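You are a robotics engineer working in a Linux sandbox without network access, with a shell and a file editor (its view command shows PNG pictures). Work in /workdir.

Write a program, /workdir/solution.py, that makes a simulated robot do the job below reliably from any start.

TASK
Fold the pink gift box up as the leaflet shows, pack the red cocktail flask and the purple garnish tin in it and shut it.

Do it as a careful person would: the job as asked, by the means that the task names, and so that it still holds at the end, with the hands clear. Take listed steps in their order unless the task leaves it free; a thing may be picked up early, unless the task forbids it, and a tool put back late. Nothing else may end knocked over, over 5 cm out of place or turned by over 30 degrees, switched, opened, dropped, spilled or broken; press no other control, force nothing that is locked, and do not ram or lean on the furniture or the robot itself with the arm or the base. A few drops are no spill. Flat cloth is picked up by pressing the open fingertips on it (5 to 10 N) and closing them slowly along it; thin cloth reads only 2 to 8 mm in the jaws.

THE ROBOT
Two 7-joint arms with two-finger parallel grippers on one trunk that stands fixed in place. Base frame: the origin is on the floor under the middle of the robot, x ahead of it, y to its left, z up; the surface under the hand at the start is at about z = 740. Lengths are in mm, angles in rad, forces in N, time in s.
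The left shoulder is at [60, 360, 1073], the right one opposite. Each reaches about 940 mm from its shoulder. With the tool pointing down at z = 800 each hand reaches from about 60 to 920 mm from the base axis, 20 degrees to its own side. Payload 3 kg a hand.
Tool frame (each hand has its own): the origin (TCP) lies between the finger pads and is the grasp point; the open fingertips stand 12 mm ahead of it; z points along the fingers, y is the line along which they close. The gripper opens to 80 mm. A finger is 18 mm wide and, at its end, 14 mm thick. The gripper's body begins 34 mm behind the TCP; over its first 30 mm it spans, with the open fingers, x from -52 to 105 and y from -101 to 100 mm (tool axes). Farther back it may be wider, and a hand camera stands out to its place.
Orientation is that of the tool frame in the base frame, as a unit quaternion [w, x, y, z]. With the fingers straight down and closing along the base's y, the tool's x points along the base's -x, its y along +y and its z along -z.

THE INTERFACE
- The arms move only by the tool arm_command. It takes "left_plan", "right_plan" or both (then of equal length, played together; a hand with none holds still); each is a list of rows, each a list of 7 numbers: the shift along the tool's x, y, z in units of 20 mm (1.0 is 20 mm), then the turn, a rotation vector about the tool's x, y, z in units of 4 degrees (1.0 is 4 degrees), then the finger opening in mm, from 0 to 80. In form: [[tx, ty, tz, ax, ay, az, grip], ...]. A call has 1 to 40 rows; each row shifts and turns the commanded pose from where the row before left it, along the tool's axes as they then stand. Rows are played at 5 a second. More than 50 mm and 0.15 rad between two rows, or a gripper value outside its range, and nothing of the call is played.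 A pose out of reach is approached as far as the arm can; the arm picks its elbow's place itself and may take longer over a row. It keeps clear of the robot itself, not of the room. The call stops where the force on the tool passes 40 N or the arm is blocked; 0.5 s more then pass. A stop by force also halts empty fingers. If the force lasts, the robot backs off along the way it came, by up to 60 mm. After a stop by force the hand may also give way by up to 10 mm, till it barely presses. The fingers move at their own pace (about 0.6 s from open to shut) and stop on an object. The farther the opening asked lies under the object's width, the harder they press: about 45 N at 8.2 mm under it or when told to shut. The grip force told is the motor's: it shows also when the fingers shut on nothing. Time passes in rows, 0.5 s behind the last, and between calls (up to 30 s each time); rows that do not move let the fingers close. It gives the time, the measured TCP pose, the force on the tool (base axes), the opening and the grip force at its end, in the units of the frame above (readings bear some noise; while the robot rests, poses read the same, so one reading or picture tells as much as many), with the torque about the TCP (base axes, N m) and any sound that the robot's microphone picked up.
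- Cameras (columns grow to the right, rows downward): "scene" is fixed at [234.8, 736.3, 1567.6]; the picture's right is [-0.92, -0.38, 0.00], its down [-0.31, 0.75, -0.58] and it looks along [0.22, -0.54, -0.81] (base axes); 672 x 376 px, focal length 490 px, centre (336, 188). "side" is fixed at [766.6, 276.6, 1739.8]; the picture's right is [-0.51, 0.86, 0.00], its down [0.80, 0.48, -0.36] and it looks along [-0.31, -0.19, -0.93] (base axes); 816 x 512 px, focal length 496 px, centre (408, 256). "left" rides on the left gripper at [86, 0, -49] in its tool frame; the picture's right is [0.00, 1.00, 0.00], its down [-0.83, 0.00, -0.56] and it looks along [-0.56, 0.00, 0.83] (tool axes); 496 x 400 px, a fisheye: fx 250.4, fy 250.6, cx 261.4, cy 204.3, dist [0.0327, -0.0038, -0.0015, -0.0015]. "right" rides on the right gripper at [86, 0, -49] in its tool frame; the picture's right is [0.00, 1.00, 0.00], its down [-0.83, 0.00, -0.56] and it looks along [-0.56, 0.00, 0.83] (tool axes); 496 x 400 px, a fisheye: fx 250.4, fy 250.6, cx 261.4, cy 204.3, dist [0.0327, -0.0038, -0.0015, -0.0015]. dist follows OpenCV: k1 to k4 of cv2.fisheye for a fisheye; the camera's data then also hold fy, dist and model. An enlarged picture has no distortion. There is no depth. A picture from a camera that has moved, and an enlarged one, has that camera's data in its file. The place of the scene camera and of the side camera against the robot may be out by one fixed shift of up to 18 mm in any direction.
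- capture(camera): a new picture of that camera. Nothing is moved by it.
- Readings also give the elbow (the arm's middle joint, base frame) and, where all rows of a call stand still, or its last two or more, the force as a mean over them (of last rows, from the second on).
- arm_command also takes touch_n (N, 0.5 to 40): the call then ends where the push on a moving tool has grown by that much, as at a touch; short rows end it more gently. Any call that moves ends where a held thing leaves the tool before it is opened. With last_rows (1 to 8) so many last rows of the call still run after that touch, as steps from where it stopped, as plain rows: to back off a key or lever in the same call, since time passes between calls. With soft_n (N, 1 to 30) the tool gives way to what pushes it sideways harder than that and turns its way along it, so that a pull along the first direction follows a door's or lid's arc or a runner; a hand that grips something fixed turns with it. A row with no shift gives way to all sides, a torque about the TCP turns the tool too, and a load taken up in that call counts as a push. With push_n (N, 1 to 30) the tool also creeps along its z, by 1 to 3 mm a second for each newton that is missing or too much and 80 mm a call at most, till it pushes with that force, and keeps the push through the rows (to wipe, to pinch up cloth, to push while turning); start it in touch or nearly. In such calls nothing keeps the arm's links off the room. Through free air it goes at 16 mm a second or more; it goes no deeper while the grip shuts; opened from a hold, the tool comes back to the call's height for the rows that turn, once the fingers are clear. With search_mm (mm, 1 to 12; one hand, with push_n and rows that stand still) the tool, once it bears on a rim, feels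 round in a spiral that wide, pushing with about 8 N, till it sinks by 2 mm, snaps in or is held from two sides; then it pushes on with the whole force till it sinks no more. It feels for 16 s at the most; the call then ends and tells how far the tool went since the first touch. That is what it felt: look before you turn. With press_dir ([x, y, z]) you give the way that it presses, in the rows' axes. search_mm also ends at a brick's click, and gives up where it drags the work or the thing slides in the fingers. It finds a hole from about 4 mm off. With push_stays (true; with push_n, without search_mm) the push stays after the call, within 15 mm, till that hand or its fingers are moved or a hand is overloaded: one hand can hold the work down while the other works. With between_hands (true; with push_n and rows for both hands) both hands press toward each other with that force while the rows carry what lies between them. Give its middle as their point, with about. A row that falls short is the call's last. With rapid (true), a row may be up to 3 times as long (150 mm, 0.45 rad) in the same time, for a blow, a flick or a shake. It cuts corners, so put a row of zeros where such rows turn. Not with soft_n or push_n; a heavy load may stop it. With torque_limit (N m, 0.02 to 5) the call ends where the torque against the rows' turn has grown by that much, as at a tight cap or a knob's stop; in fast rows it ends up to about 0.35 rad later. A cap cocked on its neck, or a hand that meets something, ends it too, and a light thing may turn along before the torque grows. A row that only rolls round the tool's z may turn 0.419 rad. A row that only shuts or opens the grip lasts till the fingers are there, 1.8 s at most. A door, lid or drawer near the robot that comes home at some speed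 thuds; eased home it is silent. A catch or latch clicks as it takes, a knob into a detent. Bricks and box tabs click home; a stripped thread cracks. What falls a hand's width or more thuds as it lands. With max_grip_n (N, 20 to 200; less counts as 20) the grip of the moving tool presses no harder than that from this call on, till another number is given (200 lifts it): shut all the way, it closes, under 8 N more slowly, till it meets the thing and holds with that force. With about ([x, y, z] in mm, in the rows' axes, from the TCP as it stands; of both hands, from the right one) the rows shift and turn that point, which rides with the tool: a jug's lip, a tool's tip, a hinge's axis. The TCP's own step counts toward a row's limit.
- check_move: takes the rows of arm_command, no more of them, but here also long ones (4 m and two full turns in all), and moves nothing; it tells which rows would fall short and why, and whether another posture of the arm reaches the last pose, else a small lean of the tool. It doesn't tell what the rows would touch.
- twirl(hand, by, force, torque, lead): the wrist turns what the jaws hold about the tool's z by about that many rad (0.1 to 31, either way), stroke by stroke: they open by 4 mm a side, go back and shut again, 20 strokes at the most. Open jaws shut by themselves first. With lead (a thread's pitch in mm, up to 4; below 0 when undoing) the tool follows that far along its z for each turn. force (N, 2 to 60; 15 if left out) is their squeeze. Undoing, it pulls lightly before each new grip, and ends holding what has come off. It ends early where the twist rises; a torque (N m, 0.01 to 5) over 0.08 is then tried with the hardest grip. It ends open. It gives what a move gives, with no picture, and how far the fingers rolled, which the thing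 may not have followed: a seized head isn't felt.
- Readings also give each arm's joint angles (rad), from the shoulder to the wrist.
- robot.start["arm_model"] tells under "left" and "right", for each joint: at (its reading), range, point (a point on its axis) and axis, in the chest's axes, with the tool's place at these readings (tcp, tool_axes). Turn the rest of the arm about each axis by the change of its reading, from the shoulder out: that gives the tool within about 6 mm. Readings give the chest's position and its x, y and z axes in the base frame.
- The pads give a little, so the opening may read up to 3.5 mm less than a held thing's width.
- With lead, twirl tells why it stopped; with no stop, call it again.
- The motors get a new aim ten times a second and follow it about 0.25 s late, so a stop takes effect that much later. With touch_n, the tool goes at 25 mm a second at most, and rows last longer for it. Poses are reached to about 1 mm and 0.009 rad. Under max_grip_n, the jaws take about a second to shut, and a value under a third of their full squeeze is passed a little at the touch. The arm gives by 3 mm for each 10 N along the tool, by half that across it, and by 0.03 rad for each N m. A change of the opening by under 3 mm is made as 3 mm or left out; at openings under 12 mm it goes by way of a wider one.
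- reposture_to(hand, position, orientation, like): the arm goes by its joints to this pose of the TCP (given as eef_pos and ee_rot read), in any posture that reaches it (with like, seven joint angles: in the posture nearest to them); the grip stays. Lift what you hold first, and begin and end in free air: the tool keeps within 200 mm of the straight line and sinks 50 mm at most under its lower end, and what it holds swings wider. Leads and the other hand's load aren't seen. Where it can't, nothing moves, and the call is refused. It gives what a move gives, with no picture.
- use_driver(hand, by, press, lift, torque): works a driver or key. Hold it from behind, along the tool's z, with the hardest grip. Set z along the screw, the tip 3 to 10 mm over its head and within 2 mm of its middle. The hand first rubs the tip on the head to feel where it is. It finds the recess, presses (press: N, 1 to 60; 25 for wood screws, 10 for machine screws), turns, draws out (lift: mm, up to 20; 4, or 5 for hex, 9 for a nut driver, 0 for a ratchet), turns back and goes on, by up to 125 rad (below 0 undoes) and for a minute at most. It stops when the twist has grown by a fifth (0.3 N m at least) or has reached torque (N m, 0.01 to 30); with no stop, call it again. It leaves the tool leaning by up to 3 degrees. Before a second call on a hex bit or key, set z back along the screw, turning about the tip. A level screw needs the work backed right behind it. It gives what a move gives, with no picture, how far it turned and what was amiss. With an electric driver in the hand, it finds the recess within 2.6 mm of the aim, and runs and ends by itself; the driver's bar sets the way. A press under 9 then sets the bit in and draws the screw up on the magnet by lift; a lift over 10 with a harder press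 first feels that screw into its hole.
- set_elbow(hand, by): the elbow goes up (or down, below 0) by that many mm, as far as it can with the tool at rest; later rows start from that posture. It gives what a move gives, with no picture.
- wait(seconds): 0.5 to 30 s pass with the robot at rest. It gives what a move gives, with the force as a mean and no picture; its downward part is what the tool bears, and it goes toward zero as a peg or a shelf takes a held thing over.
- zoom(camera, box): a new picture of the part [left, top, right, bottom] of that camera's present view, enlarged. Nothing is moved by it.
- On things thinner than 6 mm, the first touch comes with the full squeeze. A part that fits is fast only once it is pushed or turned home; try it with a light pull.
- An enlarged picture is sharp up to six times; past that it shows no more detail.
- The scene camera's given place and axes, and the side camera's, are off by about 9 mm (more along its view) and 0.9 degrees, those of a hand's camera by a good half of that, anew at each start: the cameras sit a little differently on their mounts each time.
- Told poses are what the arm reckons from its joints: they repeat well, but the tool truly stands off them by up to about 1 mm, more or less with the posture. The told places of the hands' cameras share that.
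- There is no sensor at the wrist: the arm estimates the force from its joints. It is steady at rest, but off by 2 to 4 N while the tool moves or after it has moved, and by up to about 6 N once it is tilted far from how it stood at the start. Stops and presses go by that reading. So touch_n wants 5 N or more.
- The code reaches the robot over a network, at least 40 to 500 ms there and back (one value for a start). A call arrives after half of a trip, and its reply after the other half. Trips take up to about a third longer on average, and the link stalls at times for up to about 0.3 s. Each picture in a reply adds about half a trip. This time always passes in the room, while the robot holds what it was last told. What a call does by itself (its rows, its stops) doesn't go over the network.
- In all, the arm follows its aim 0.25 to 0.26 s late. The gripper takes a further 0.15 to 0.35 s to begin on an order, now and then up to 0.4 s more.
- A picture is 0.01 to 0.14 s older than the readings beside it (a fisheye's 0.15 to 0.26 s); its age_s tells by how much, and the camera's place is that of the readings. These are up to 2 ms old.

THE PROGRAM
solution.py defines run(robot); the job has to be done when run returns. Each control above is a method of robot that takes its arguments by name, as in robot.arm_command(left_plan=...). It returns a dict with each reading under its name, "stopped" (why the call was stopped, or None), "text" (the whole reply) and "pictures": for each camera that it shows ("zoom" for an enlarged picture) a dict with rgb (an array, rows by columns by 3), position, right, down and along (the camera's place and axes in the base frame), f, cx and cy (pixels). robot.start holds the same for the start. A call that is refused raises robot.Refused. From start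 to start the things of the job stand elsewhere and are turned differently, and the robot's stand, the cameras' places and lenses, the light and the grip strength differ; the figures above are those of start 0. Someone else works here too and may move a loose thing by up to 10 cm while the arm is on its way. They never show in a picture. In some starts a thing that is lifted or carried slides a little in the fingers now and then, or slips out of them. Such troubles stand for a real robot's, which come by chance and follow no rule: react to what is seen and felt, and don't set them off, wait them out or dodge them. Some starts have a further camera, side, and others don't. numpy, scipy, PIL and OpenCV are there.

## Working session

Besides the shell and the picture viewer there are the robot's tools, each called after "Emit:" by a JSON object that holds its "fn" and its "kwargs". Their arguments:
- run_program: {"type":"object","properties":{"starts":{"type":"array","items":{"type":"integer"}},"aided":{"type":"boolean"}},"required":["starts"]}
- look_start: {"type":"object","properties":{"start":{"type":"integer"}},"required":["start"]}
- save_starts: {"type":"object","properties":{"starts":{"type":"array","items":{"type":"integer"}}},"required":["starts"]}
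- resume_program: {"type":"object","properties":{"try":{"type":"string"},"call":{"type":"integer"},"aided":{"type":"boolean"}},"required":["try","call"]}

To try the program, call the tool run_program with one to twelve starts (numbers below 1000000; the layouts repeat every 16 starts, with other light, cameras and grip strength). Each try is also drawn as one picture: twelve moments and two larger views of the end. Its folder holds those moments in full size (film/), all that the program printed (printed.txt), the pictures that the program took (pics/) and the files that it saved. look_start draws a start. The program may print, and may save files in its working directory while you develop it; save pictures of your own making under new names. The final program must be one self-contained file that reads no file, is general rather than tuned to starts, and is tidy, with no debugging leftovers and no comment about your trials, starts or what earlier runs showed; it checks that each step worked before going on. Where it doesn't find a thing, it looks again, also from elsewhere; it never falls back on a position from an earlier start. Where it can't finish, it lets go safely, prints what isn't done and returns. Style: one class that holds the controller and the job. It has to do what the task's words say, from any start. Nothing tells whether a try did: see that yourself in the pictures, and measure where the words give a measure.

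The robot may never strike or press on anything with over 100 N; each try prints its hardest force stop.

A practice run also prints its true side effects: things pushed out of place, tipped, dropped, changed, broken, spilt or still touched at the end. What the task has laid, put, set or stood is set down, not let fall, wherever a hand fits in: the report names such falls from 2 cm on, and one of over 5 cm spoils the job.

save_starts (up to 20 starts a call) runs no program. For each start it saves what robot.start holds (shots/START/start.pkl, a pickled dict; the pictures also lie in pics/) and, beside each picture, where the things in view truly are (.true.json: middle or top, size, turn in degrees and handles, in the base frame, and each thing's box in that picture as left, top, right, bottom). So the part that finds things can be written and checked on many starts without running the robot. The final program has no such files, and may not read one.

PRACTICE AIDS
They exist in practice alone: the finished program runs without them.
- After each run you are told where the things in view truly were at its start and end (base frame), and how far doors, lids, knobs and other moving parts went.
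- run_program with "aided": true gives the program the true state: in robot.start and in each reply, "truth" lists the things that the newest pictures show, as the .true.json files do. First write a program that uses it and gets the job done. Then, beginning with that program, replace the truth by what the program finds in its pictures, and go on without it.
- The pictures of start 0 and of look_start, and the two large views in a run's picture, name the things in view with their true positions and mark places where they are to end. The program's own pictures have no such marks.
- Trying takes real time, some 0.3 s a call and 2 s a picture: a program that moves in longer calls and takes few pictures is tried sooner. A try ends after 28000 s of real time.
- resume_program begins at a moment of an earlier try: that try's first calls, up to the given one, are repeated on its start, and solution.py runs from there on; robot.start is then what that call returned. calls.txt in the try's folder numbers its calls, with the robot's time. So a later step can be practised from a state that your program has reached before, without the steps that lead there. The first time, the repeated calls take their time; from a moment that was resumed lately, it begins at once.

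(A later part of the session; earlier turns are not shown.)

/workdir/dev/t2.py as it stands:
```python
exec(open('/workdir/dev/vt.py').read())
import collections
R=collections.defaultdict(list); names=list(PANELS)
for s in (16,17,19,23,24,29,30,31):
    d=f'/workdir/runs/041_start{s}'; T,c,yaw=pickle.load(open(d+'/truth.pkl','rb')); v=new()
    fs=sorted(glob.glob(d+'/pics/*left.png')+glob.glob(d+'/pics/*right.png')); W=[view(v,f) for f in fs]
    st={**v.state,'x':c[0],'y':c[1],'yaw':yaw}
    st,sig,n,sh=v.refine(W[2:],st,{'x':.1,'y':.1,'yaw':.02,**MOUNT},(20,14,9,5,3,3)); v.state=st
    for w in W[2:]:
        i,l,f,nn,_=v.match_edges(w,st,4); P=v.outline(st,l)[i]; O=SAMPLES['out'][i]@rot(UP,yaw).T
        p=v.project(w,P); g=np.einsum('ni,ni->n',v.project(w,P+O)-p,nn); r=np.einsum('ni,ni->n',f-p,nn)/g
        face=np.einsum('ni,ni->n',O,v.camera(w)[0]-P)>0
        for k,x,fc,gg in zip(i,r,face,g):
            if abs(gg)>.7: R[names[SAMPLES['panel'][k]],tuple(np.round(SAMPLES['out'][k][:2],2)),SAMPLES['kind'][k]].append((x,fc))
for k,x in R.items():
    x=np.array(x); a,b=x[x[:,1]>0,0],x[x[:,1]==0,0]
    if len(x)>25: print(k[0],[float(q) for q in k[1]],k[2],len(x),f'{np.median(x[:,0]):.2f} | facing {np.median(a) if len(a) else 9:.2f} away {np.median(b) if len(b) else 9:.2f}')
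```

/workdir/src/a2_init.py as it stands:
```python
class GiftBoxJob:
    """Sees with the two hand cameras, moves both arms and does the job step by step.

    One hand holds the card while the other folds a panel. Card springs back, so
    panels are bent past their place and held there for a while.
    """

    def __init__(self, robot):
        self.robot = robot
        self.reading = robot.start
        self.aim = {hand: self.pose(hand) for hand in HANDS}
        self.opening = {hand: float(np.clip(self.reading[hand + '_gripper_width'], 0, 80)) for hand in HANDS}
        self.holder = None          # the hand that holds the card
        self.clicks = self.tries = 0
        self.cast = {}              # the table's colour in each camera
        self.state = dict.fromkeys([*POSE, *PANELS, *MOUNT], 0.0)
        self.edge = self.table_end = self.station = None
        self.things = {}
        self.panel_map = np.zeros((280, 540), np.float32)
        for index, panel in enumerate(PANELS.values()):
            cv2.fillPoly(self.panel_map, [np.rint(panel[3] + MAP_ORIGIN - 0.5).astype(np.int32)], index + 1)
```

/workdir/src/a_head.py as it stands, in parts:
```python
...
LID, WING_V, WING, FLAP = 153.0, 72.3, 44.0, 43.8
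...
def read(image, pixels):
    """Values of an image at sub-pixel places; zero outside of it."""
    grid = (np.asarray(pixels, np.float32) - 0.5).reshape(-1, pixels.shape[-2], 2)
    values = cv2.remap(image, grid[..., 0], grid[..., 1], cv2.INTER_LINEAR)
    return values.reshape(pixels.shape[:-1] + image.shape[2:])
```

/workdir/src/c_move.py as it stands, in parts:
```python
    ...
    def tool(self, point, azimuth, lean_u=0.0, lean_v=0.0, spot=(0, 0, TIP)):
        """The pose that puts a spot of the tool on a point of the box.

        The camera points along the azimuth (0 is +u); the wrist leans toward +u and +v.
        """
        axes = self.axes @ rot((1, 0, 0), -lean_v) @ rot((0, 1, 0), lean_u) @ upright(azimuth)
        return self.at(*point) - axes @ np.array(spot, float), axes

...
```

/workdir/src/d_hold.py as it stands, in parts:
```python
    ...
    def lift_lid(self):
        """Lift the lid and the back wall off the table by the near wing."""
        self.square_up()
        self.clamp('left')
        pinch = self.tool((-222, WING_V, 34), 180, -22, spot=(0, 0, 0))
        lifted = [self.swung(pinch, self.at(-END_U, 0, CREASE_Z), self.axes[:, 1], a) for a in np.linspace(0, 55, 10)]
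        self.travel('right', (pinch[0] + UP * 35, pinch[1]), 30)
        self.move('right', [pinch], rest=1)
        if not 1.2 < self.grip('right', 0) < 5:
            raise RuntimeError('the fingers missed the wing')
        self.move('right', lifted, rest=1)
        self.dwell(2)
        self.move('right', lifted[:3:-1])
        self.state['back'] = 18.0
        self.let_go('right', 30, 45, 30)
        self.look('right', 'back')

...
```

```bash
cd /workdir && cat src/b_see.py src/b2_things.py; cat dev/devlog.py; cat src/build.sh
```

```text
    # ------------------------------------------------------------ pictures

    def make_view(self, hand, picture):
        """A hand camera's picture, with maps of the colours that matter."""
        rgb = cv2.GaussianBlur(picture['rgb'].astype(np.float32), (0, 0), 0.8)
        red, green, blue = cv2.split(rgb)
        light = (red + green + blue) / 3 + 10
        usable = light > 28
        usable[int(0.87 * len(usable)):] = False     # the gripper's body
        magenta = (red + blue - 2 * green) / light
        warmth = (red - blue) / light
        if hand not in self.cast:
            warm = usable & (warmth > np.percentile(warmth[usable], 60))
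            wood = warm & (magenta < np.percentile(magenta[warm], 20) + 0.1)
            self.cast[hand] = np.median(magenta[wood]), np.median(warmth[wood])
        magenta -= self.cast[hand][0]
        warmth -= self.cast[hand][1]
        pink = ramp(magenta, 0.1, 0.26)
        level = np.clip(magenta, 0, 0.6) * usable
        groove = ramp(cv2.morphologyEx(level, cv2.MORPH_BLACKHAT, np.ones((9, 9), np.uint8)), 0.05, 0.3)
        wood = ramp(warmth, -0.26, -0.16) * (1 - pink)
        maps = {'usable': 1, 'pink': pink, 'wood': wood, 'ink': magenta * light,
                'vote': 1.2 * pink - 0.8 * wood - 0.2,
                'groove': cv2.GaussianBlur(groove, (0, 0), 1.0),
                'orange': red - blue, 'yellow': (green - blue) / light,
                'flask': ramp(warmth, 0.0, 0.12) * ramp(magenta, 0.4, 0.6),
                'tin': ramp(warmth, -0.28, -0.38) * ramp(magenta, 0.08, 0.18) * (warmth > -1)}
        return {**picture, 'hand': hand,
                'axes': np.column_stack([picture['right'], picture['down'], picture['along']]),
                **{key: (value * usable).astype(np.float32) for key, value in maps.items()}}

    def camera(self, view, state=None):
        """Place and axes of a view's camera, corrected for how it sits on its mount."""
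        mount = np.array([(state or self.state)[view['hand'], k] for k in range(6)])
        return view['position'] + view['axes'] @ mount[:3], view['axes'] @ cv2.Rodrigues(np.radians(mount[3:]))[0]

    def project(self, view, points, state=None):
        """Pixels of points in a fisheye view."""
        place, axes = self.camera(view, state)
        x, y, z = np.moveaxis((points - place) @ axes, -1, 0)
        radius = np.hypot(x, y) + 1e-9
        angle = np.arctan2(radius, z)
        bend = np.polyval([*view['dist'][::-1], 1], np.minimum(angle, 1.4) ** 2)
        scale = angle * bend / radius
        return np.stack([view['cx'] + view['f'] * x * scale, view['cy'] + view['fy'] * y * scale], -1)

    def plan_view(self, view, key, height=0.0, cell=CELL):
        """One of a view's maps, laid out on a level plane: rows are x, columns y."""
        x, y = np.meshgrid(np.arange(*AREA[0], cell), np.arange(*AREA[1], cell), indexing='ij')
        return read(view[key], self.project(view, np.stack([x, y, np.full_like(x, TABLE + height)], -1)))

    # ------------------------------------------------------------ box model

    @staticmethod
    def panel_frames(state):
        """Turns and shifts that take each panel from the flat blank to its place."""
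        frames = {'base': (rot(UP, state['yaw']), np.array([state['x'], state['y'], TABLE + CREASE_Z]))}
        for name, (parent, crease, out, _) in PANELS.items():
            if parent:
                turn, shift = frames[parent]
                fold, crease = rot((out[1], -out[0], 0), state[name]), np.array([*crease, 0.0])
                frames[name] = turn @ fold, shift + turn @ (crease - fold @ crease)
        return np.array([f[0] for f in frames.values()]), np.array([f[1] for f in frames.values()])

    def outline(self, state, lift=0.0):
        """The outline samples in the room, raised off the middle of the card by lift."""
        turns, shifts = (a[SAMPLES['panel']] for a in self.panel_frames(state))
        return np.einsum('nij,nj->ni', turns, SAMPLES['at'] + np.outer(lift, UP)) + shifts

    def render(self, view, state):
        """What a view should show: the box's silhouette and the pixels of its outlines."""
        turns, shifts = self.panel_frames(state)
        eye = self.camera(view, state)[0]
        facing = np.sign(np.einsum('ni,ni->n', eye - shifts, turns[:, :, 2]))
        lift = CARD_HALF * facing[SAMPLES['panel']]
        pixels = self.project(view, self.outline(state, lift), state)
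        mask = np.zeros(view['pink'].shape, np.uint8)
        for ring in RINGS:
            cv2.fillPoly(mask, [np.rint((pixels[ring] - 0.5) * 8).astype(np.int32)], 1, shift=3)
        return mask.astype(np.float32), pixels, lift

    def visible_edges(self, view, state):
        """Which outline samples no panel hides, and which of these show a cut face."""
        turns, shifts = self.panel_frames(state)
        eye, points = self.camera(view, state)[0], self.outline(state)
        seen = SAMPLES['kind'] > 0
        for index, (turn, shift) in enumerate(zip(turns, shifts)):
            start, end = (points - shift) @ turn, (eye - shift) @ turn
            crosses = (start[:, 2] * end[2] < 0) & (np.abs(start[:, 2]) > 2)
            hit = start + (end - start) * (start[:, 2:] / (start[:, 2:] - end[2] + 1e-9))
            seen &= ~(crosses & (read(self.panel_map, hit[:, :2] + MAP_ORIGIN) == index + 1))
        sight = eye - points
        out = np.einsum('nij,nj->ni', turns[SAMPLES['panel']], SAMPLES['out'])
        width = 2 * CARD_HALF * view['f'] * np.einsum('ni,ni->n', out, sight) / np.einsum('ni,ni->n', sight, sight)
        cut = (SAMPLES['kind'] == 2) & (width > 1.3) & (points[:, 2] > TABLE + 8)
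        return seen, seen & (cut | (SAMPLES['kind'] == 3))

    def agreement(self, views, state, grooves=False):
        """How well a state of the box explains the pink in the views."""
        score = 0.0
        for view in views:
            score += float(np.vdot(self.render(view, state)[0], view['vote']))
            if grooves:
                pixels = self.project(view, self.outline(state), state)
                score += 40 * read(view['groove'], pixels)[self.visible_edges(view, state)[1]].sum()
        return score

    def match_edges(self, view, state, span):
        """Pair the model's edges with those that a view shows within span pixels.

        Gives the samples paired, their lifts, the pixels found, the directions
        searched, and how many samples the view plainly contradicts.
        """
        mask, pixels, lift = self.render(view, state)
        seen, cut = self.visible_edges(view, state)
        points = self.outline(state)
        along = np.einsum('nij,nj->ni', self.panel_frames(state)[0][SAMPLES['panel']], SAMPLES['along'])
        middles = self.project(view, points, state)
        tangent = self.project(view, points + along, state) - middles
        size = np.linalg.norm(tangent, axis=1, keepdims=True)
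        tangent /= size + 1e-9
        normal = tangent[:, ::-1] * [1, -1]
        normal *= np.where(read(mask, pixels + 2 * normal) > read(mask, pixels - 2 * normal), -1, 1)[:, None]

        def covered(offset):
            return read(mask, pixels + offset * normal) > 0.5
        rim = seen & covered(-3) & ~covered(1.5) & ~covered(3.5) & ~covered(6) & (SAMPLES['kind'] < 3)
        groove = cut & covered(-6) & covered(6)
        inside = cv2.erode(view['usable'], np.ones((3, 3)), borderValue=0)
        index = np.flatnonzero((rim | groove) & (size[:, 0] > 0.25) & (read(inside, pixels) > 0.5))
        if not len(index):
            return index, lift * 0, np.zeros((0, 2)), np.zeros((0, 2)), 0
        lift = np.where(rim | (SAMPLES['kind'] == 3), lift, 0.0)
        start = np.where(rim[:, None], pixels, self.project(view, self.outline(state, lift), state))[index]
        rim, normal, tangent = rim[index], normal[index], tangent[index]

        offsets = np.arange(-span - 5, span + 5.1, 0.5)
        lines = start[:, None] + offsets[:, None] * normal[:, None]
        ink, pink, wood, dark = (np.mean([read(view[key], lines + k * tangent[:, None]) for k in (-2, 0, 2)], 0)
                                 for key in ('ink', 'pink', 'wood', 'groove'))
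        kernel = np.arange(-10, 11) * np.exp(-0.5 * (np.arange(-10, 11) / 2.5) ** 2)
        fall = cv2.filter2D(ink, -1, -kernel[None] / np.abs(kernel).sum())[:, 10:-10]
        step = np.clip(pink[:, 4:-16] - pink[:, 16:-4], 0, 1)
        response = np.where(rim[:, None], fall * (step > 0.5) / 8, dark[:, 10:-10] * 3)
        offsets = offsets[10:-10]
        best = np.argmax(response * (1 - 0.5 * (offsets / span) ** 2), axis=1)
        rows = np.arange(len(best))
        near = np.abs(np.arange(len(offsets)) - best[:, None]) <= 4
        weight = np.clip(response - 0.6 * response[rows, best][:, None], 0, None) * near + 1e-9
        found = start + normal * ((weight @ offsets) / weight.sum(1))[:, None]
        good = (response[rows, best] > 0.6) & (best > 0) & (best < len(offsets) - 1)
        middle = pink.shape[1] // 2
        wrong = rim & ~good & ((wood[:, middle - 9] > 0.6) | (pink[:, middle + 9] > 0.6))
        return index[good], lift, found[good], normal[good], int(wrong.sum())

    def refine(self, views, state, spread, spans=(9, 5, 3, 3)):
        """Fit the named values to the edges in the views; spread is how far each may be off.

        Gives the state, the uncertainty of each value, the number of edge points
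        that agree with it and their share of all that say anything.
        """
        names, prior, state = list(spread), dict(state), dict(state)
        sigma = np.array([spread[n] for n in names], float)
        for span in spans:
            pairs = [self.match_edges(view, state, span) for view in views]

            def misfit(trial):
                return np.concatenate([
                    np.einsum('ni,ni->n', self.project(view, self.outline(trial, lift)[index], trial) - found, normal)
                    for view, (index, lift, found, normal, _) in zip(views, pairs)])
            error = misfit(state)
            slope = np.column_stack([(misfit({**state, n: state[n] + 0.05}) - error) / 0.05 for n in names])
            gone = np.array([state[n] - prior[n] for n in names])
            change = np.zeros(len(names))
            for scale in (span, span / 2, span / 4, span / 4):
                weight = 1 / (1 + ((error + slope @ change) / scale) ** 2) ** 2 / EDGE_NOISE ** 2
                stiffness = slope.T @ (slope * weight[:, None]) + np.diag(sigma ** -2)
                change = -np.linalg.solve(stiffness, slope.T @ (weight * error) + gone / sigma ** 2)
            for name, delta in zip(names, change):
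                state[name] += delta
        error = np.abs(error + slope @ change)
        agree = int((error < 2).sum())
        share = agree / max(1, len(error) + sum(pair[4] for pair in pairs))
        return state, dict(zip(names, np.sqrt(np.diag(np.linalg.inv(stiffness))))), agree, share

    def slide(self, views, state, steps=(12, 6, 3)):
        """Shift and turn the model for as long as it covers the pink better."""
        best = self.agreement(views, state)
        for step in steps:
            for _ in range(12):
                trials = [{**state, name: state[name] + sign * step / (4 if name == 'yaw' else 1)}
                          for name in POSE for sign in (1, -1)]
                scores = [self.agreement(views, trial) for trial in trials]
                if max(scores) <= best:
                    break
                best, state = max(scores), trials[int(np.argmax(scores))]
        return state

    def scan(self, views, state, name, low, high):
        """The fold angle within the bounds that suits the views best."""
        angles = np.arange(low, high + 1, 3.0)
        scores = [self.agreement(views, {**state, name: a}, True) - 0.5 * abs(a - state[name]) for a in angles]
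        return {**state, name: float(angles[int(np.argmax(scores))])}

    def search_table(self, views, state):
        """Look for the box, folded as it is, all over the table."""
        votes = np.mean([self.plan_view(view, 'vote', 3) for view in views], 0).astype(np.float32)
        half = int(350 / CELL)
        votes = cv2.copyMakeBorder(votes, half, half, half, half, cv2.BORDER_CONSTANT, value=0)
        found = []
        for yaw in range(0, 360, 5):
            points = self.outline({**state, 'x': 0, 'y': 0, 'yaw': yaw})[:, 1::-1] / CELL + half
            stamp = np.zeros((2 * half + 1,) * 2, np.float32)
            for ring in RINGS:
                cv2.fillPoly(stamp, [np.rint(points[ring]).astype(np.int32)], 1)
            _, score, _, (column, row) = cv2.minMaxLoc(cv2.matchTemplate(votes, stamp, cv2.TM_CCORR))
            found.append((score, yaw, AREA[0][0] + row * CELL, AREA[1][0] + column * CELL))
        first = max(found)
        opposite = max(f for f in found if abs((f[1] - first[1]) % 360 - 180) < 30)
        trials = [self.slide(views, {**state, 'x': x, 'y': y, 'yaw': yaw}) for _, yaw, x, y in (first, opposite)]
        return max(trials, key=lambda trial: self.agreement(views, trial))

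    # ------------------------------------------------------------ table, flask and tin

    def find_table(self, views):
        """Where the table's near edge (x) and its right end (y) are."""
        rise_x = rise_y = 0
        for view in views:
            orange = self.plan_view(view, 'orange')
            known = (self.plan_view(view, 'usable') > 0.99) & (self.plan_view(view, 'pink') < 0.1)
            rise_x = rise_x + (orange[2:] - orange[:-2]) * (known[2:] & known[:-2])
            rise_y = rise_y + (orange[:, 2:] - orange[:, :-2]) * (known[:, 2:] & known[:, :-2])
        x, y = (np.arange(*span, CELL)[1:-1] for span in AREA)
        row = np.argmax(rise_x.sum(1) * (x < self.state['x']))
        column = np.argmax(rise_y[row:row + 80].sum(0) * (y < self.state['y'] - 150))
        return x[row], y[column]

    def find_thing(self, views, name):
        """Middle and heading of the flask's or the tin's body, or None if no view shows it.

        The flask heads toward its cap.
        """
        width, length = THINGS[name]
        best, found = 30.0, None
        for view in views:
            patch = (self.plan_view(view, name, THING_HEIGHT / 2, FINE_CELL) > 0.5).astype(np.uint8)
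            patch = cv2.morphologyEx(patch, cv2.MORPH_CLOSE, np.ones((7, 7), np.uint8))
            eye = self.camera(view)[0]
            for contour in cv2.findContours(patch, cv2.RETR_EXTERNAL, cv2.CHAIN_APPROX_SIMPLE)[0]:
                corners = contour[:, 0, ::-1] * FINE_CELL + [AREA[0][0], AREA[1][0]]
                middle, size, heading = cv2.minAreaRect(corners.astype(np.float32))
                heading += 90 * (size[1] > size[0])
                middle = np.array(middle, float)
                smear = np.linalg.norm(middle - eye[:2]) * THING_HEIGHT / (eye[2] - TABLE)
                excess = np.sort(size) + FINE_CELL - [width, length]
                doubt = np.abs(excess - np.clip(excess, 0, smear)).sum() * 1.5 + smear / 2
                if doubt < best and np.linalg.norm(middle - SHOULDER['right']) < REACH + 170:
                    sites = [[*(middle + sign * (length / 2 + k) * unit(heading)), TABLE + THING_HEIGHT / 2]
                             for sign in (1, -1) for k in (7, 11, 15)]
                    gold = read(view['yellow'], self.project(view, np.array(sites)))
                    best, found = doubt, (middle, heading + 180 * (gold[3:].sum() > gold[:3].sum()))
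        return found



# ---------------------------------------------------------------- development wrapper
import pickle, base64, traceback, time
np.set_printoptions(precision=1, suppress=True, linewidth=220)
def print(*a):
    with open('log.txt','a') as f: f.write(' '.join(str(x) for x in a)+'\n')
TN={'front':'front wall','rim':'wall top','inner':'inner wall','back':'back wall','lid':'lid','flap':'lid flap'}
for _s,_w in ((1,'right'),(-1,'left')):
    TN.update({part('side',_s):f'{_w} side',part('wing',_s):f'{_w} lid wing',part('front ear',_s):f'{_w} front ear',part('back ear',_s):f'{_w} back ear'})
PIV={'pink gift box':((0,0),[]),'left side':((0,-76.5),[]),'right side':((0,76.5),[]),'front wall':((81.5,0),[]),'back wall':((-81.5,0),[]),
 'lid':((-134.5,0),['back wall']),'lid flap':((-287.5,0),['back wall','lid']),'wall top':((134.5,0),['front wall']),'inner wall':((141.3,0),['front wall','wall top'])}
SNAP=None; FROM=0; UPTO=99; TRACE=False
KEEP=('aim','opening','holder','clicks','cast','state','edge','table_end','station','things')
def short(n): return ''.join(w[0] for w in n.rstrip('+-').split())+(n[-1] if n[-1] in '+-' else n[1])
class Dev(GiftBoxJob):
    def __init__(s,robot):
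        s.n=0; s.T={}; s.fresh=set(); s.looks=[]; s.snaps={}; s.pics={}; s.stage=0
        super().__init__(robot)
        if SNAP:
            d=pickle.loads(base64.b64decode(SNAP)); s.n=d.pop('n'); s.__dict__.update(d)
    def call(s,control,**k):
        s.n+=1; r=super().call(control,**k); t=r.get('truth')
        if t:
            if isinstance(t,dict): t=t['things']
            t={x['name'].replace('pink gift box ',''):x for x in t}; s.T.update(t); s.fresh=set(t)
        if control=='check_move':
            s.why=[v for q,v in r.items() if 'short' in q]
            if s.why: print('     check',str(s.why)[:170])
        elif control!='capture':
            for l in r['text'].split('\n'):
                if not l.startswith(('clock','left_','right_','chest','left joints','right joints','stops so far','hardest')): print(f'  NOTE #{s.n} {traceback.extract_stack()[-4].name}/{traceback.extract_stack()[-5].name}:',l[:200])
            if TRACE and s.station is not None:
                B=s.axes.T; print(f'      #{s.n}',*[f"{h[0]}{B@(s.pose(h)[0]-s.at(0,0,0))} F{B@s.force(h)} g{s.width(h):.1f}" for h in HANDS if h+'_plan' in k],s.true_text())
        return r
    def capture(s,hand):
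        v=super().capture(hand); v['n']=s.n; return v
    def true_state(s):
        if 'pink gift box' not in s.T: return None
        A=[];Q=[]; b=s.T['pink gift box']
        for n,(p,par) in PIV.items():
            if n in s.fresh and all(q in s.fresh and abs(s.T[q]['now'])<3 for q in par): A.append(p); Q.append(s.T[n].get('pivot',s.T[n]['centre'])[:2])
        if len(A)<3: c,yaw=b['centre'][:2],b['yaw']-90
        else:
            A,Q=np.array(A,float),np.array(Q,float); a,q=A-A.mean(0),Q-Q.mean(0)
            yaw=np.degrees(np.arctan2((a[:,0]*q[:,1]-a[:,1]*q[:,0]).sum(),(a*q).sum())); c=Q.mean(0)-rot(UP,yaw)[:2,:2]@A.mean(0)
        return {'x':c[0],'y':c[1],'yaw':yaw%360,**{n:s.T[t]['now'] for n,t in TN.items() if t in s.fresh}}
    def true_text(s):
        t=s.true_state()
        return '' if not t else f"T({t['x']:.0f},{t['y']:.0f},{t['yaw']:.0f}) "+' '.join(f'{short(n)}{t[n]:.0f}' for n in TN if abs(t.get(n,0))>3)
    def refine(s,*a,**k):
        r=super().refine(*a,**k); s.q=r[2:]; return r
    def fit(s,views,state,panels=()):
        r=super().fit(views,state,panels); t=s.true_state(); st=traceback.extract_stack()
        who=[f.name for f in st if f.name not in ('fit','observe','look','approach')][-1]
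        s.looks.append(dict(n=[(v['n'],v['hand']) for v in views],prior=dict(state),panels=panels,result=r,truth=t,cast=dict(s.cast),who=who))
        o=f"[{s.reading['clock']:.0f}] #{s.n} {who} {views[0]['hand'][0]} n{s.q[0]} {s.q[1]:.2f}"
        if r is None: o+=' FAILED '+s.true_text()
        else:
            o+=f" ({r['x']:.0f},{r['y']:.0f},{r['yaw']:.0f})"
            if t: o+=f" e{np.array([r['x']-t['x'],r['y']-t['y'],(r['yaw']-t['yaw']+180)%360-180])}"
            o+=' '+' '.join(f"{short(n)}{r[n]:.0f}"+(f"/{t[n]:.0f}" if t and n in t else '') for n in TN if n in panels or (t and n in t and abs(t[n]-r[n])>6))
        print(o); return r
    def find_thing(s,views,name):
        r=super().find_thing(views,name); t=s.T.get({'flask':'red cocktail flask','tin':'purple garnish tin'}[name])
        print(f"[{s.reading['clock']:.0f}] #{s.n} {name}",r and (r[0]+(9.5*unit(r[1]) if name=='flask' else 0),round(r[1])),t and (t['centre'],t['yaw']+90,t['tilt'])); return r
    def step(s,what,action,done=None,panels=()):
        if done is None or not done():
            s.snaps[s.n]=(s.stage,what,pickle.dumps({'n':s.n,**{k:getattr(s,k) for k in KEEP}})); print(f'== #{s.n} {what}'); s.save()
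        return super().step(what,action,done,panels)
    def choose_station(s):
        super().choose_station(); t=s.true_state(); r=s.state
        print('edge',s.edge,s.table_end,'station',s.station,'pose',np.array([r[k] for k in POSE]),t and np.array([r[k]-t[k] for k in POSE]),'mount',np.array([r[k] for k in MOUNT]))
    def save(s): pickle.dump((s.looks,s.snaps),open('dev.pkl','wb'))
for _i,_n in enumerate(('prepare','fold_sides','fold_ears','fold_front','fold_back','pack_things','shut_box')):
    def _f(s,_i=_i,_n=_n):
        if FROM<=_i<=UPTO: s.stage=_i; getattr(GiftBoxJob,_n)(s)
    setattr(Dev,_n,_f)
def run(robot):
    d=Dev(robot)
    try: d.run()
    except Exception: print(traceback.format_exc())
    print('END',d.reading['clock'],d.true_text()); d.save()
#!/bin/bash
# build.sh [dev files...]
cd /workdir; cat src/a_head.py src/a2_init.py src/b_see.py src/b2_things.py src/c_move.py src/d_hold.py src/e_job.py "$@" > solution.py
python3 -m pyflakes solution.py 2>/dev/null; python3 -c "compile(open('solution.py').read(),'s','exec')" && wc -l solution.py
```

```bash
cd /workdir && cat dev/arm.py dev/mock3.py; cat /tmp/t2.py
```

```text
# offline arm model (capsules)
import numpy as np, pickle
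from scipy.spatial.transform import Rotation as Rot
from scipy.optimize import least_squares
AM=pickle.load(open('/workdir/shots/0/start.pkl','rb'))['arm_model']
CH=np.array([0,0,1073.])
def fk(h,q):
    m=AM[h]; R=np.eye(3); t=np.zeros(3); P=[];A=[]
    for a,p,q0,qi in zip(m['axis'],m['point'],m['at'],q):
        a=np.array(a);p=np.array(p); P.append(R@p+t+CH); A.append(R@a)
        Q=Rot.from_rotvec(a/np.linalg.norm(a)*(qi-q0)).as_matrix(); t=t+R@(p-Q@p); R=R@Q
    return R@np.array(m['tcp'])+t+CH, R@np.array(m['tool_axes']).T, np.array(P),np.array(A)
def swivel(h,q):
    _,_,P,A=fk(h,q); S,E,W=P[0],P[3],P[4]; d=(W-S)/np.linalg.norm(W-S)
    up=np.array([0,0,1.])-d*d[2]; up/=np.linalg.norm(up); left=np.cross(up,d)
    return np.degrees(np.arctan2((E-S)@left,(E-S)@up))*(1 if h=='left' else -1)
def ik(h,pose,sw,q0=None):
    p,R=pose; rg=np.array(AM[h]['range'])
    def f(q):
        x,M,_,_=fk(h,q); return np.r_[(x-p)/100,Rot.from_matrix(M@R.T).as_rotvec(),np.radians(swivel(h,q)-sw)*.3]
    best=None
    for q in ([q0] if q0 is not None else [])+[np.array([0,.5,0,1.8,0,.8,j]) for j in (-.8,-2.6,1)]:
        r=least_squares(f,np.clip(q,rg[:,0]+1e-3,rg[:,1]-1e-3),bounds=rg.T,xtol=1e-5,ftol=1e-6,max_nfev=60)
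        if best is None or r.cost<best.cost: best=r
        if best.cost<1e-6: break
    return best.x,np.linalg.norm(best.fun[:6])*100
def spheres(h,q,opening=30):
    x,M,P,A=fk(h,q); W=P[4]; z5=(W-P[3]); z5=A[4]*np.sign(A[4]@z5); y5=-A[5]; tz=M[:,2]; T=x-tz*207
    S=[]
    def cap(n,a,b,r):
        for s in np.linspace(0,1,int(np.linalg.norm(b-a)/10)+2): S.append((n,*(a+(b-a)*s),r))
    cap('elbow',P[3]-A[3]*50,P[3]+A[3]*50,62); cap('fore',W-z5*380,W-z5*215,57)
    cap('strap',W-z5*215+y5*25,W-z5*130+y5*78,38); cap('strap',W-z5*130+y5*78,W+y5*85,38); cap('motor',W+y5*40,W+y5*82,48)
    cap('l6',W,T,50); cap('l6',T,T-tz*38,46); cap('l7',T,T+tz*75,45)
    cap('l7b',T+tz*82,T+tz*82+(M[:,0]-M[:,1])*0,30)
    for zz,r in ((-78,28),(-56,22)): cap('hand',x+tz*zz-M[:,1]*(101-r),x+tz*zz+M[:,1]*(101-r),r+3)
    cap('cam',x-tz*70+M[:,0]*30,x-tz*55+M[:,0]*88,19)
    for s in (1,-1): cap('finger',x+M[:,1]*s*(opening/2+7)+tz*3,x+M[:,1]*s*(opening/2+13)-tz*30,10)
    return [s[0] for s in S],np.array([s[1:] for s in S])
def clear(ql,qr,ol=30,orr=30):
    na,a=spheres('left',ql,ol); nb,b=spheres('right',qr,orr)
    D=np.linalg.norm(a[:,None,:3]-b[None,:,:3],axis=2)-a[:,3,None]-b[None,:,3]; i,j=np.unravel_index(D.argmin(),D.shape)
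    return D[i,j],na[i],nb[j]
import cv2
_M={h:(np.array(AM[h]['axis'])/np.linalg.norm(AM[h]['axis'],axis=1,keepdims=True),np.array(AM[h]['point']),np.array(AM[h]['at'])) for h in AM}
def fk(h,q):
    ax,pt,at=_M[h]; R=np.eye(3); t=np.zeros(3); P=np.zeros((7,3));A=np.zeros((7,3))
    for i in range(7):
        P[i]=R@pt[i]+t; A[i]=R@ax[i]; Q=cv2.Rodrigues(ax[i]*(q[i]-at[i]))[0]; t=P[i]-R@Q@pt[i]; R=R@Q
    return R@AM[h]['tcp']+t+CH, R@np.array(AM[h]['tool_axes']).T, P+CH,A
RG=np.array(AM['left']['range'])
def track(h,q,p,R,W=np.ones(7),it=12):
    q=np.array(q,float)
    for _ in range(it):
        x,M,P,A=fk(h,q); e=np.r_[(p-x)/1000,cv2.Rodrigues(R@M.T)[0][:,0]*.3]
        if np.linalg.norm(e)<2e-4: break
        J=np.vstack([np.cross(A,x-P).T/1000,A.T*.3])*W
        for k in range(3):
            dq=W*(J.T@np.linalg.solve(J@J.T+1e-4*np.eye(6),e)); bad=((q+dq>RG[:,1])&(q>=RG[:,1]-1e-6))|((q+dq<RG[:,0])&(q<=RG[:,0]+1e-6))
            if not (bad&(np.abs(J).sum(0)>0)).any(): break
            J[:,bad]=0
        q=np.clip(q+dq*min(1,.15/(np.abs(dq).max()+1e-9)),RG[:,0],RG[:,1])
    return q,np.linalg.norm(e)*1000
# kinematic stand-in with joints and arm-arm clearance:  mock3.py [-v] starts...
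import sys,pickle,json,traceback,numpy as np
sys.path.insert(0,'/workdir/dev')
from arm import *
G={}; exec(open('/workdir/solution.py').read(),G); G['print']=print
V='-v' in sys.argv
np.set_printoptions(precision=2,suppress=True,linewidth=200)
H=('left','right')
EDGE={0:(360,-280),1:(410,-280),2:(410,-325),3:(460,-225),4:(510,-425),5:(460,-430),6:(410,-280),7:(510,-230),8:(410,-280),9:(460,-370),10:(460,-330),11:(410,-425),12:(360,-425),13:(360,-330),14:(460,-425),15:(510,-430)}
def truth(s):
    import glob; T={}
    for f in glob.glob(f'/workdir/shots/{s}/pics/*.true.json'):
        t=json.load(open(f)); T.update({x['name']:x for x in (t['things'] if isinstance(t,dict) else t)})
    return T
class R:
    class Refused(Exception): pass
    def __init__(m,s):
        m.start=pickle.load(open(f'/workdir/shots/{s}/start.pkl','rb')); m.s=dict(m.start); m.s['text']=''; m.s['stopped']=None; m.n=0
        m.q={h:track(h,m.s[h+'_joint angles'],*m.pose(h))[0] for h in H}; m.log=[]; m.sync()
    def pose(m,h):
        q=m.s[h+'_ee_rot']; return np.array(m.s[h+'_eef_pos']),Rot.from_quat([*q[1:],q[0]]).as_matrix()
    def sync(m):
        for h in H: m.s[h+'_joint angles']=list(m.q[h]); m.s[h+'_elbow']=list(fk(h,m.q[h])[2][3])
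    def follow(m,plans):
        q=dict(m.q); X={h:m.pose(h) for h in H}; worst=(999,'',''); short=0; lim=(9,'')
        for i in range(max(len(p) for p in plans.values())):
            for h,p in plans.items():
                r=p[i]
                if not any(r[:6]): continue
                x,M=X[h]; n=int(max(np.linalg.norm(r[:3])*20/30,np.linalg.norm(r[3:6])*4/6))+1; d=M@np.array(r[:3])*20/n; Q=Rot.from_rotvec(np.radians(np.array(r[3:6])*4)/n).as_matrix()
                for _ in range(n): x=x+d; M=M@Q; q[h],e=track(h,q[h],x,M)
                X[h]=x,M; short=max(short,e); g=np.minimum(q[h]-RG[:,0],RG[:,1]-q[h]); lim=min(lim,(round(g.min(),2),f'{h[0]}{g.argmin()+1}'))
            if np.linalg.norm(X['left'][0]-X['right'][0])<420 and any(any(p[i][:6]) for p in plans.values()): worst=min(worst,clear(q['left'],q['right'],*[m.s[h+'_gripper_width'] for h in H]))
        return q,X,worst,short,lim
    def note(m,worst,short,lim):
        st=[f.name for f in traceback.extract_stack() if f.filename=='<string>']; k=max([i for i,n in enumerate(st) if n=='step'] or [0])
        m.log.append(('/'.join(n for n in st[k+1:] if n not in('<lambda>','play','call','move')),worst,short,lim,[round(swivel(h,m.q[h])) for h in H]))
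    def arm_command(m,left_plan=None,right_plan=None,**k):
        m.s=dict(m.s); m.n+=1; plans={h:p for h,p in zip(H,(left_plan,right_plan)) if p}
        for p in plans.values():
            assert 1<=len(p)<=40,len(p); json.dumps(p)
            for r in p: assert np.linalg.norm(r[:3])*20<=50 and np.radians(np.linalg.norm(r[3:6])*4)<=.15 and 0<=r[6]<=80,r
        m.q,X,*res=m.follow(plans); m.note(*res)
        for h,p in plans.items():
            r=p[-1]; q=Rot.from_matrix(X[h][1]).as_quat(); m.s[h+'_eef_pos']=list(X[h][0]); m.s[h+'_ee_rot']=[q[3],*q[:3]]; m.s[h+'_gripper_width']={0:2.6,40:51}.get(r[6],r[6])
            m.s[h+'_ft_force']=[0,0,25*(abs(np.linalg.norm(p[0][:3])*20-1.1)<.12)]
        m.s['clock']+=len(left_plan or right_plan)*.2+.8; m.s['text']='heard: click'; m.sync()
        return m.s
    def reposture_to(m,hand,position,orientation,like):
        json.dumps([position,orientation,like]); m.s=dict(m.s); m.s[hand+'_eef_pos']=position; m.s[hand+'_ee_rot']=orientation; m.n+=1
        q,e=track(hand,like,*m.pose(hand)); assert e<3,e; q0=m.q[hand]; worst=(999,'',''); dev=0
        for t in np.linspace(0,1,6):
            m.q={**m.q,hand:q0+(q-q0)*t}; worst=min(worst,clear(m.q['left'],m.q['right'])); dev=max(dev,np.linalg.norm(fk(hand,m.q[hand])[0]-position))
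        m.note(worst,0,(9,'')); m.dev.append(round(dev)); m.sync(); m.s['clock']+=1.5; return m.s
    dev=[]
    def check_move(m,**k):
        assert all(1<=len(p)<=40 for p in k.values()) and len({len(p) for p in k.values()})==1; json.dumps(k); m.n+=1
        _,_,worst,short,lim=m.follow({h[:-5]:p for h,p in k.items()})
        if short>3 or worst[0]<-8:
            if V: print('   check',traceback.extract_stack()[-5].name,worst,round(short),lim)
            return {'short':1,'text':''}
        return {'text':''}
    def wait(m,seconds): m.s['clock']+=seconds; return m.s
    def capture(m,camera): m.n+=1; return {**m.s,'pictures':m.start['pictures']}
class J(G['GiftBoxJob']):
    def survey(s):
        T=truth(s.no); b=T['pink gift box']; s.state.update(x=b['centre'][0],y=b['centre'][1],yaw=(b['yaw']-90)%360); s.edge,s.table_end=EDGE[s.no%16]
        f=T['red cocktail flask']; t=T.get('purple garnish tin',{'centre':[865,46]})
        s.things={'flask':(np.array(f['centre'][:2])-9.5*G['unit'](f['yaw']+90),f['yaw']+90),'tin':(np.array(t['centre'][:2],float),0)}
        s.park(); list(s.calibration_views())
    def choose_station(s):
        super().choose_station(); s.lee={n:s.leeway(n,*s.things[n]) for n in s.things}
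    def make_view(s,h,p): return None
    def plan_view(s,*a): return np.ones((180,310))
    def observe(s,h,*p):
        s.robot.n+=1
        for n in p:
            if 'wing' in n and s.state[n]>0: s.state[n]=92
        return 0
    def find(s,n): return 0
    def find_box(s,*p): s.park()
    def put(s,pose,o):
        super().put(pose,o); n=s.cur; s.things[n]=(pose[0][:2],s.things[n][1] if o>70 else 0)
        if V: print('   put',n,pose[0].round())
    def pick(s,n,*a): s.cur=n; return super().pick(n,*a)
if __name__=='__main__':
  for st in [a for a in sys.argv[1:] if a!='-v']:
    r=R(st); j=J(r); j.no=int(st); j.run(); print("START",st,{n:round(j.lee[n]) for n in j.lee},'calls',r.n,'time',round(r.s['clock']),j.station,'reposture',r.dev if V else (len(r.dev),max(r.dev or [0]))); R.dev=[]
    last=None; out=[]
    for name,w,short,lim,sw in r.log:
        top=name.split('/')[0]
        if not out or out[-1][0]!=top: out.append([top,(999,),0,(9,''),None,''])
        o=out[-1]
        if w<o[1]: o[1]=w; o[4]=sw; o[5]=name[len(top):]
        o[2]=max(o[2],short); o[3]=min(o[3],lim)
    for top,w,short,lim,sw,sub in out:
        if V or w[0]<18 or short>2 or lim[0]<.03: print(f'  {top+sub:44} {w[0]:4.0f} {"-".join(w[1:]):14} sw{sw} short {short:.0f} lim {lim[0]} {lim[1]}')
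import sys; sys.path.insert(0,'/workdir/dev')
from arm import *
G={}; exec(open('/workdir/solution.py').read(),G)
REC=dict(pickle.load(open('/workdir/runs/043_start0/rec.pkl','rb')))
class R: start=REC['park']
s=G['GiftBoxJob'](R)
def ev(name,L,Rr,sws=((0,0),(20,0),(35,0),(35,15))):
    o=f'{name:34}'
    for x,y in ((451,180),(551,180),(601,161)):
        s.state.update(x=x,y=y,yaw=90); o+=' |'
        for a,b in sws:
            ql,e1=ik('left',L(),a); qr,e2=ik('right',Rr(),b); c=clear(ql,qr); o+=f' {c[0]:4.0f}'+('!' if max(e1,e2)>2 else ' ')
        o+=c[1][:3]+'-'+c[2][:3]
    print(o)
if __name__=='__main__':
  ev('far old roll',lambda:s.tool((30,-130,0),90,-6),lambda:s.tool((-25,50,3),0,-12))
  ev('far old',lambda:s.tool((30,-145,0),90,1),lambda:s.tool((-25,50,3),0,-12))
  ev('far 180 -12',lambda:s.tool((30,-145,0),90,0),lambda:s.tool((-25,50,3),180,-12))
  ev('far 180 -20',lambda:s.tool((30,-145,0),90,0),lambda:s.tool((-25,50,3),180,-20))
  ev('far 180 -20 u-40 w40',lambda:s.tool((40,-145,0),90,0),lambda:s.tool((-40,50,3),180,-20))
  ev('far 180 -20 top',lambda:s.tool((30,-90,40),90,0),lambda:s.tool((-25,50,3),180,-20))
  ev('set sides',lambda:s.tool((30,-120,25),90,0),lambda:s.astride(-40,180,90,45))
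  ev('set sides top',lambda:s.tool((30,-55,32),90,0),lambda:s.astride(-40,180,90,45))
  ev('set sides -50 -20',lambda:s.tool((30,-120,25),90,0),lambda:s.astride(-50,180,90,45,-20))
  ev('far wing',lambda:s.tool((-178,50,5),180,35),lambda:s.tool((-222,-130,0),90,0))
  ev('far wing roll',lambda:s.tool((-178,50,5),180,35),lambda:s.tool((-222,-115,0),90,9))
  ev('far wing top',lambda:s.tool((-178,50,5),180,35),lambda:s.tool((-222,-90,30),90,0))
  ev('near wing',lambda:s.tool((-178,-50,5),180,35),lambda:s.tool((-222,130,0),90,0))
  ev('near wing roll',lambda:s.tool((-178,-50,5),180,35),lambda:s.tool((-222,115,0),90,9))
  ev('near wing top',lambda:s.tool((-178,-50,5),180,35),lambda:s.tool((-222,90,30),90,0))
  ev('near wing high',lambda:s.tool((-178,-50,5),180,35),lambda:s.tool((-222,130,130),90,0))
  ev('flap',lambda:s.tool((-178,0,5),180,35),lambda:s.tool((-297,0,30),180,0))
```

```bash
cd /workdir && python3 - <<'E'
import re
p='src/d_hold.py'; s=open(p).read()
s=s.replace("pinch = self.tool((-222, WING_V, 34), 180, -22, spot=(0, 0, 0))","pinch = self.tool((-238, WING_V, 37), 0, -32, spot=(0, 0, 0))")
s=s.replace("for a in np.linspace(0, 55, 10)]","for a in np.linspace(0, 52, 10)]")
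open(p,'w').write(s)
E
src/build.sh && (python3 dev/mock3.py 0 1 10 & python3 dev/mock3.py 12 4 13 > /tmp/o2; wait; cat /tmp/o2)
```

```text
1455 solution.py
lift the lid: the right hand finds no way
The box is folded, packed and shut.
START 0 {'flask': 82, 'tin': -75} calls 424 time 743 [451. 180.] reposture (25, 146)
  calibration_views                              83 hand-hand      sw[0, 3] short 0 lim 0.0 r7
  raise_near_side/fold                           13 hand-hand      sw[5, -6] short 0 lim 0.24 r4
  raise_far_side/fold                            17 motor-l6       sw[0, 12] short 0 lim 0.22 l4
  set_sides/fold                                 15 hand-hand      sw[1, 15] short 0 lim 0.22 l4
  fold_ear                                      -22 motor-l6       sw[-1, 1] short 0 lim 0.0 l4
  raise_front                                     2 hand-hand      sw[1, 9] short 0 lim 0.22 l4
  roll_front/squeeze                             -0 motor-l7       sw[-4, 9] short 0 lim 0.24 l4
  crease_wing/fold                               13 hand-hand      sw[25, 0] short 0 lim 0.25 r4
  lift_lid                                      -73 l6-hand        sw[0, -43] short 0 lim 0.0 r7
  stand_clear/release/rise                      -37 l6-cam         sw[0, -19] short 0 lim 0.06 r1
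  raise_back                                      0 motor-cam      sw[-21, 0] short 0 lim 0.06 l4
  pack/pick/travel                               28 motor-hand     sw[1, 1] short 0 lim 0.0 r7
  shut_lid/lower_lid                             -1 motor-hand     sw[-2, -6] short 0 lim 0.0 r7
lift the lid: the right hand finds no way
The box is folded, packed and shut.
START 1 {'flask': -65, 'tin': 126} calls 419 time 740 [501. 180.] reposture (21, 146)
  raise_near_side/fold                           13 hand-hand      sw[4, 8] short 0 lim 0.22 l4
  raise_far_side/fold                            12 motor-l6       sw[-1, 13] short 0 lim 0.33 l4
  set_sides/fold                                 15 motor-l6       sw[-1, 14] short 0 lim 0.38 l4
  fold_ear                                      -17 motor-l6       sw[3, -2] short 0 lim 0.12 l4
  raise_front                                     2 hand-hand      sw[0, 7] short 0 lim 0.38 l4
  roll_front/squeeze                              3 motor-l7       sw[-6, 7] short 0 lim 0.38 l4
  crease_wing/fold                               13 hand-hand      sw[24, -1] short 0 lim 0.38 r4
  lift_lid                                      -70 strap-l6       sw[2, -21] short 0 lim 0.0 r7
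  stand_clear/release/rise                      -35 l6-cam         sw[0, -14] short 0 lim 0.06 r1
  raise_back                                      7 motor-cam      sw[-10, -1] short 0 lim 0.2 l4
  shut_lid/lower_lid                             11 motor-hand     sw[1, -4] short 0 lim 0.0 r7
lift the lid: the right hand finds no way
The box is folded, packed and shut.
START 10 {'flask': 54, 'tin': 199} calls 394 time 709 [551. 180.] reposture (18, 19)
  raise_near_side/fold                           13 hand-hand      sw[-3, 3] short 0 lim 0.4 l4
  raise_far_side/fold                             8 motor-l6       sw[-3, 11] short 0 lim 0.23 l4
  set_sides/fold                                  8 motor-l6       sw[-3, 15] short 0 lim 0.54 l4
  fold_ear                                       -3 motor-l6       sw[6, -2] short 0 lim 0.27 l4
  raise_front                                     2 hand-hand      sw[-2, 7] short 0 lim 0.54 l4
  roll_front/squeeze                              4 motor-l7       sw[-8, 7] short 0 lim 0.54 l4
  crease_wing/fold                               13 hand-hand      sw[20, 0] short 0 lim 0.44 l4
  lift_lid                                      -78 strap-l6       sw[3, -36] short 0 lim 0.0 r7
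  stand_clear/release/rise                      -35 motor-cam      sw[0, -15] short 0 lim 0.41 l4
  shut_lid/lower_lid                             26 motor-hand     sw[2, -2] short 0 lim 0.0 r7
lift the lid: the right hand finds no way
The box is folded, packed and shut.
START 12 {'flask': 257, 'tin': 89} calls 403 time 729 [451. 180.] reposture (25, 146)
  raise_near_side/fold                           13 hand-hand      sw[0, 3] short 0 lim 0.33 l4
  set_sides/fold                                 15 hand-hand      sw[2, 15] short 0 lim 0.22 l4
  fold_ear                                      -22 motor-l6       sw[0, 1] short 0 lim 0.0 l4
  raise_front                                     2 hand-hand      sw[1, 9] short 0 lim 0.22 l4
  roll_front/squeeze                             -0 motor-l7       sw[-4, 9] short 0 lim 0.24 l4
  crease_wing/fold                               13 hand-hand      sw[25, 0] short 0 lim 0.25 r4
  lift_lid                                      -73 l6-hand        sw[0, -43] short 0 lim 0.0 r7
  stand_clear/release/rise                      -37 l6-cam         sw[0, -19] short 0 lim 0.06 r1
  raise_back                                      0 motor-cam      sw[-21, 0] short 0 lim 0.06 l4
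  pack/pick/travel                               45 motor-hand     sw[1, 1] short 0 lim 0.0 r7
  shut_lid/lower_lid                             -1 motor-hand     sw[-2, -6] short 0 lim 0.0 r7
lift the lid: the right hand finds no way
The box is folded, packed and shut.
START 4 {'flask': 115, 'tin': 154} calls 397 time 716 [601.   160.99] reposture (18, 13)
  raise_near_side/fold                           13 hand-hand      sw[-4, 4] short 0 lim 0.4 l4
  raise_far_side/fold                            12 motor-l6       sw[-1, 12] short 0 lim 0.37 l5
  set_sides/fold                                 14 motor-l6       sw[-1, 12] short 0 lim 0.45 r2
  fold_ear                                        2 motor-l7       sw[-10, 5] short 0 lim 0.44 l4
  raise_front                                     2 hand-hand      sw[-4, 5] short 0 lim 0.71 l4
  roll_front/squeeze                              7 motor-l7       sw[-10, 5] short 0 lim 0.71 l4
  crease_wing/fold                               13 hand-hand      sw[16, -4] short 0 lim 0.45 l4
  lift_lid                                       14 strap-l6       sw[-2, -32] short 0 lim 0.0 r7
lift the lid: the right hand finds no way
The box is folded, packed and shut.
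START 13 {'flask': 39, 'tin': 192} calls 404 time 731 [451. 210.] reposture (25, 148)
  calibration_views                              82 hand-hand      sw[2, -4] short 0 lim 0.0 r7
  raise_near_side/fold                           14 hand-hand      sw[-3, 21] short 0 lim 0.0 r7
  raise_far_side/fold                            16 motor-l6       sw[2, 11] short 0 lim 0.07 r7
  set_sides/fold                                 15 hand-hand      sw[2, 14] short 0 lim 0.24 l4
  fold_ear                                      -28 motor-l6       sw[-10, 9] short 0 lim 0.0 l4
  raise_front                                     2 hand-hand      sw[2, 9] short 0 lim 0.24 l4
  roll_front/squeeze                              1 motor-l7       sw[-3, 9] short 0 lim 0.24 l4
  crease_wing/fold/prise                          6 motor-l6       sw[5, -5] short 0 lim 0.29 r4
  lift_lid                                      -76 l6-hand        sw[6, -47] short 0 lim 0.0 r7
  stand_clear/release/rise                      -36 l6-cam         sw[3, -26] short 0 lim 0.12 r1
  raise_back                                     -4 motor-cam      sw[-16, 0] short 0 lim 0.05 l4
  pack/pick/travel                               20 motor-hand     sw[1, -10] short 0 lim 0.0 r7
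  shut_lid/lower_lid                             -4 motor-hand     sw[-2, -6] short 0 lim 0.0 r7
```

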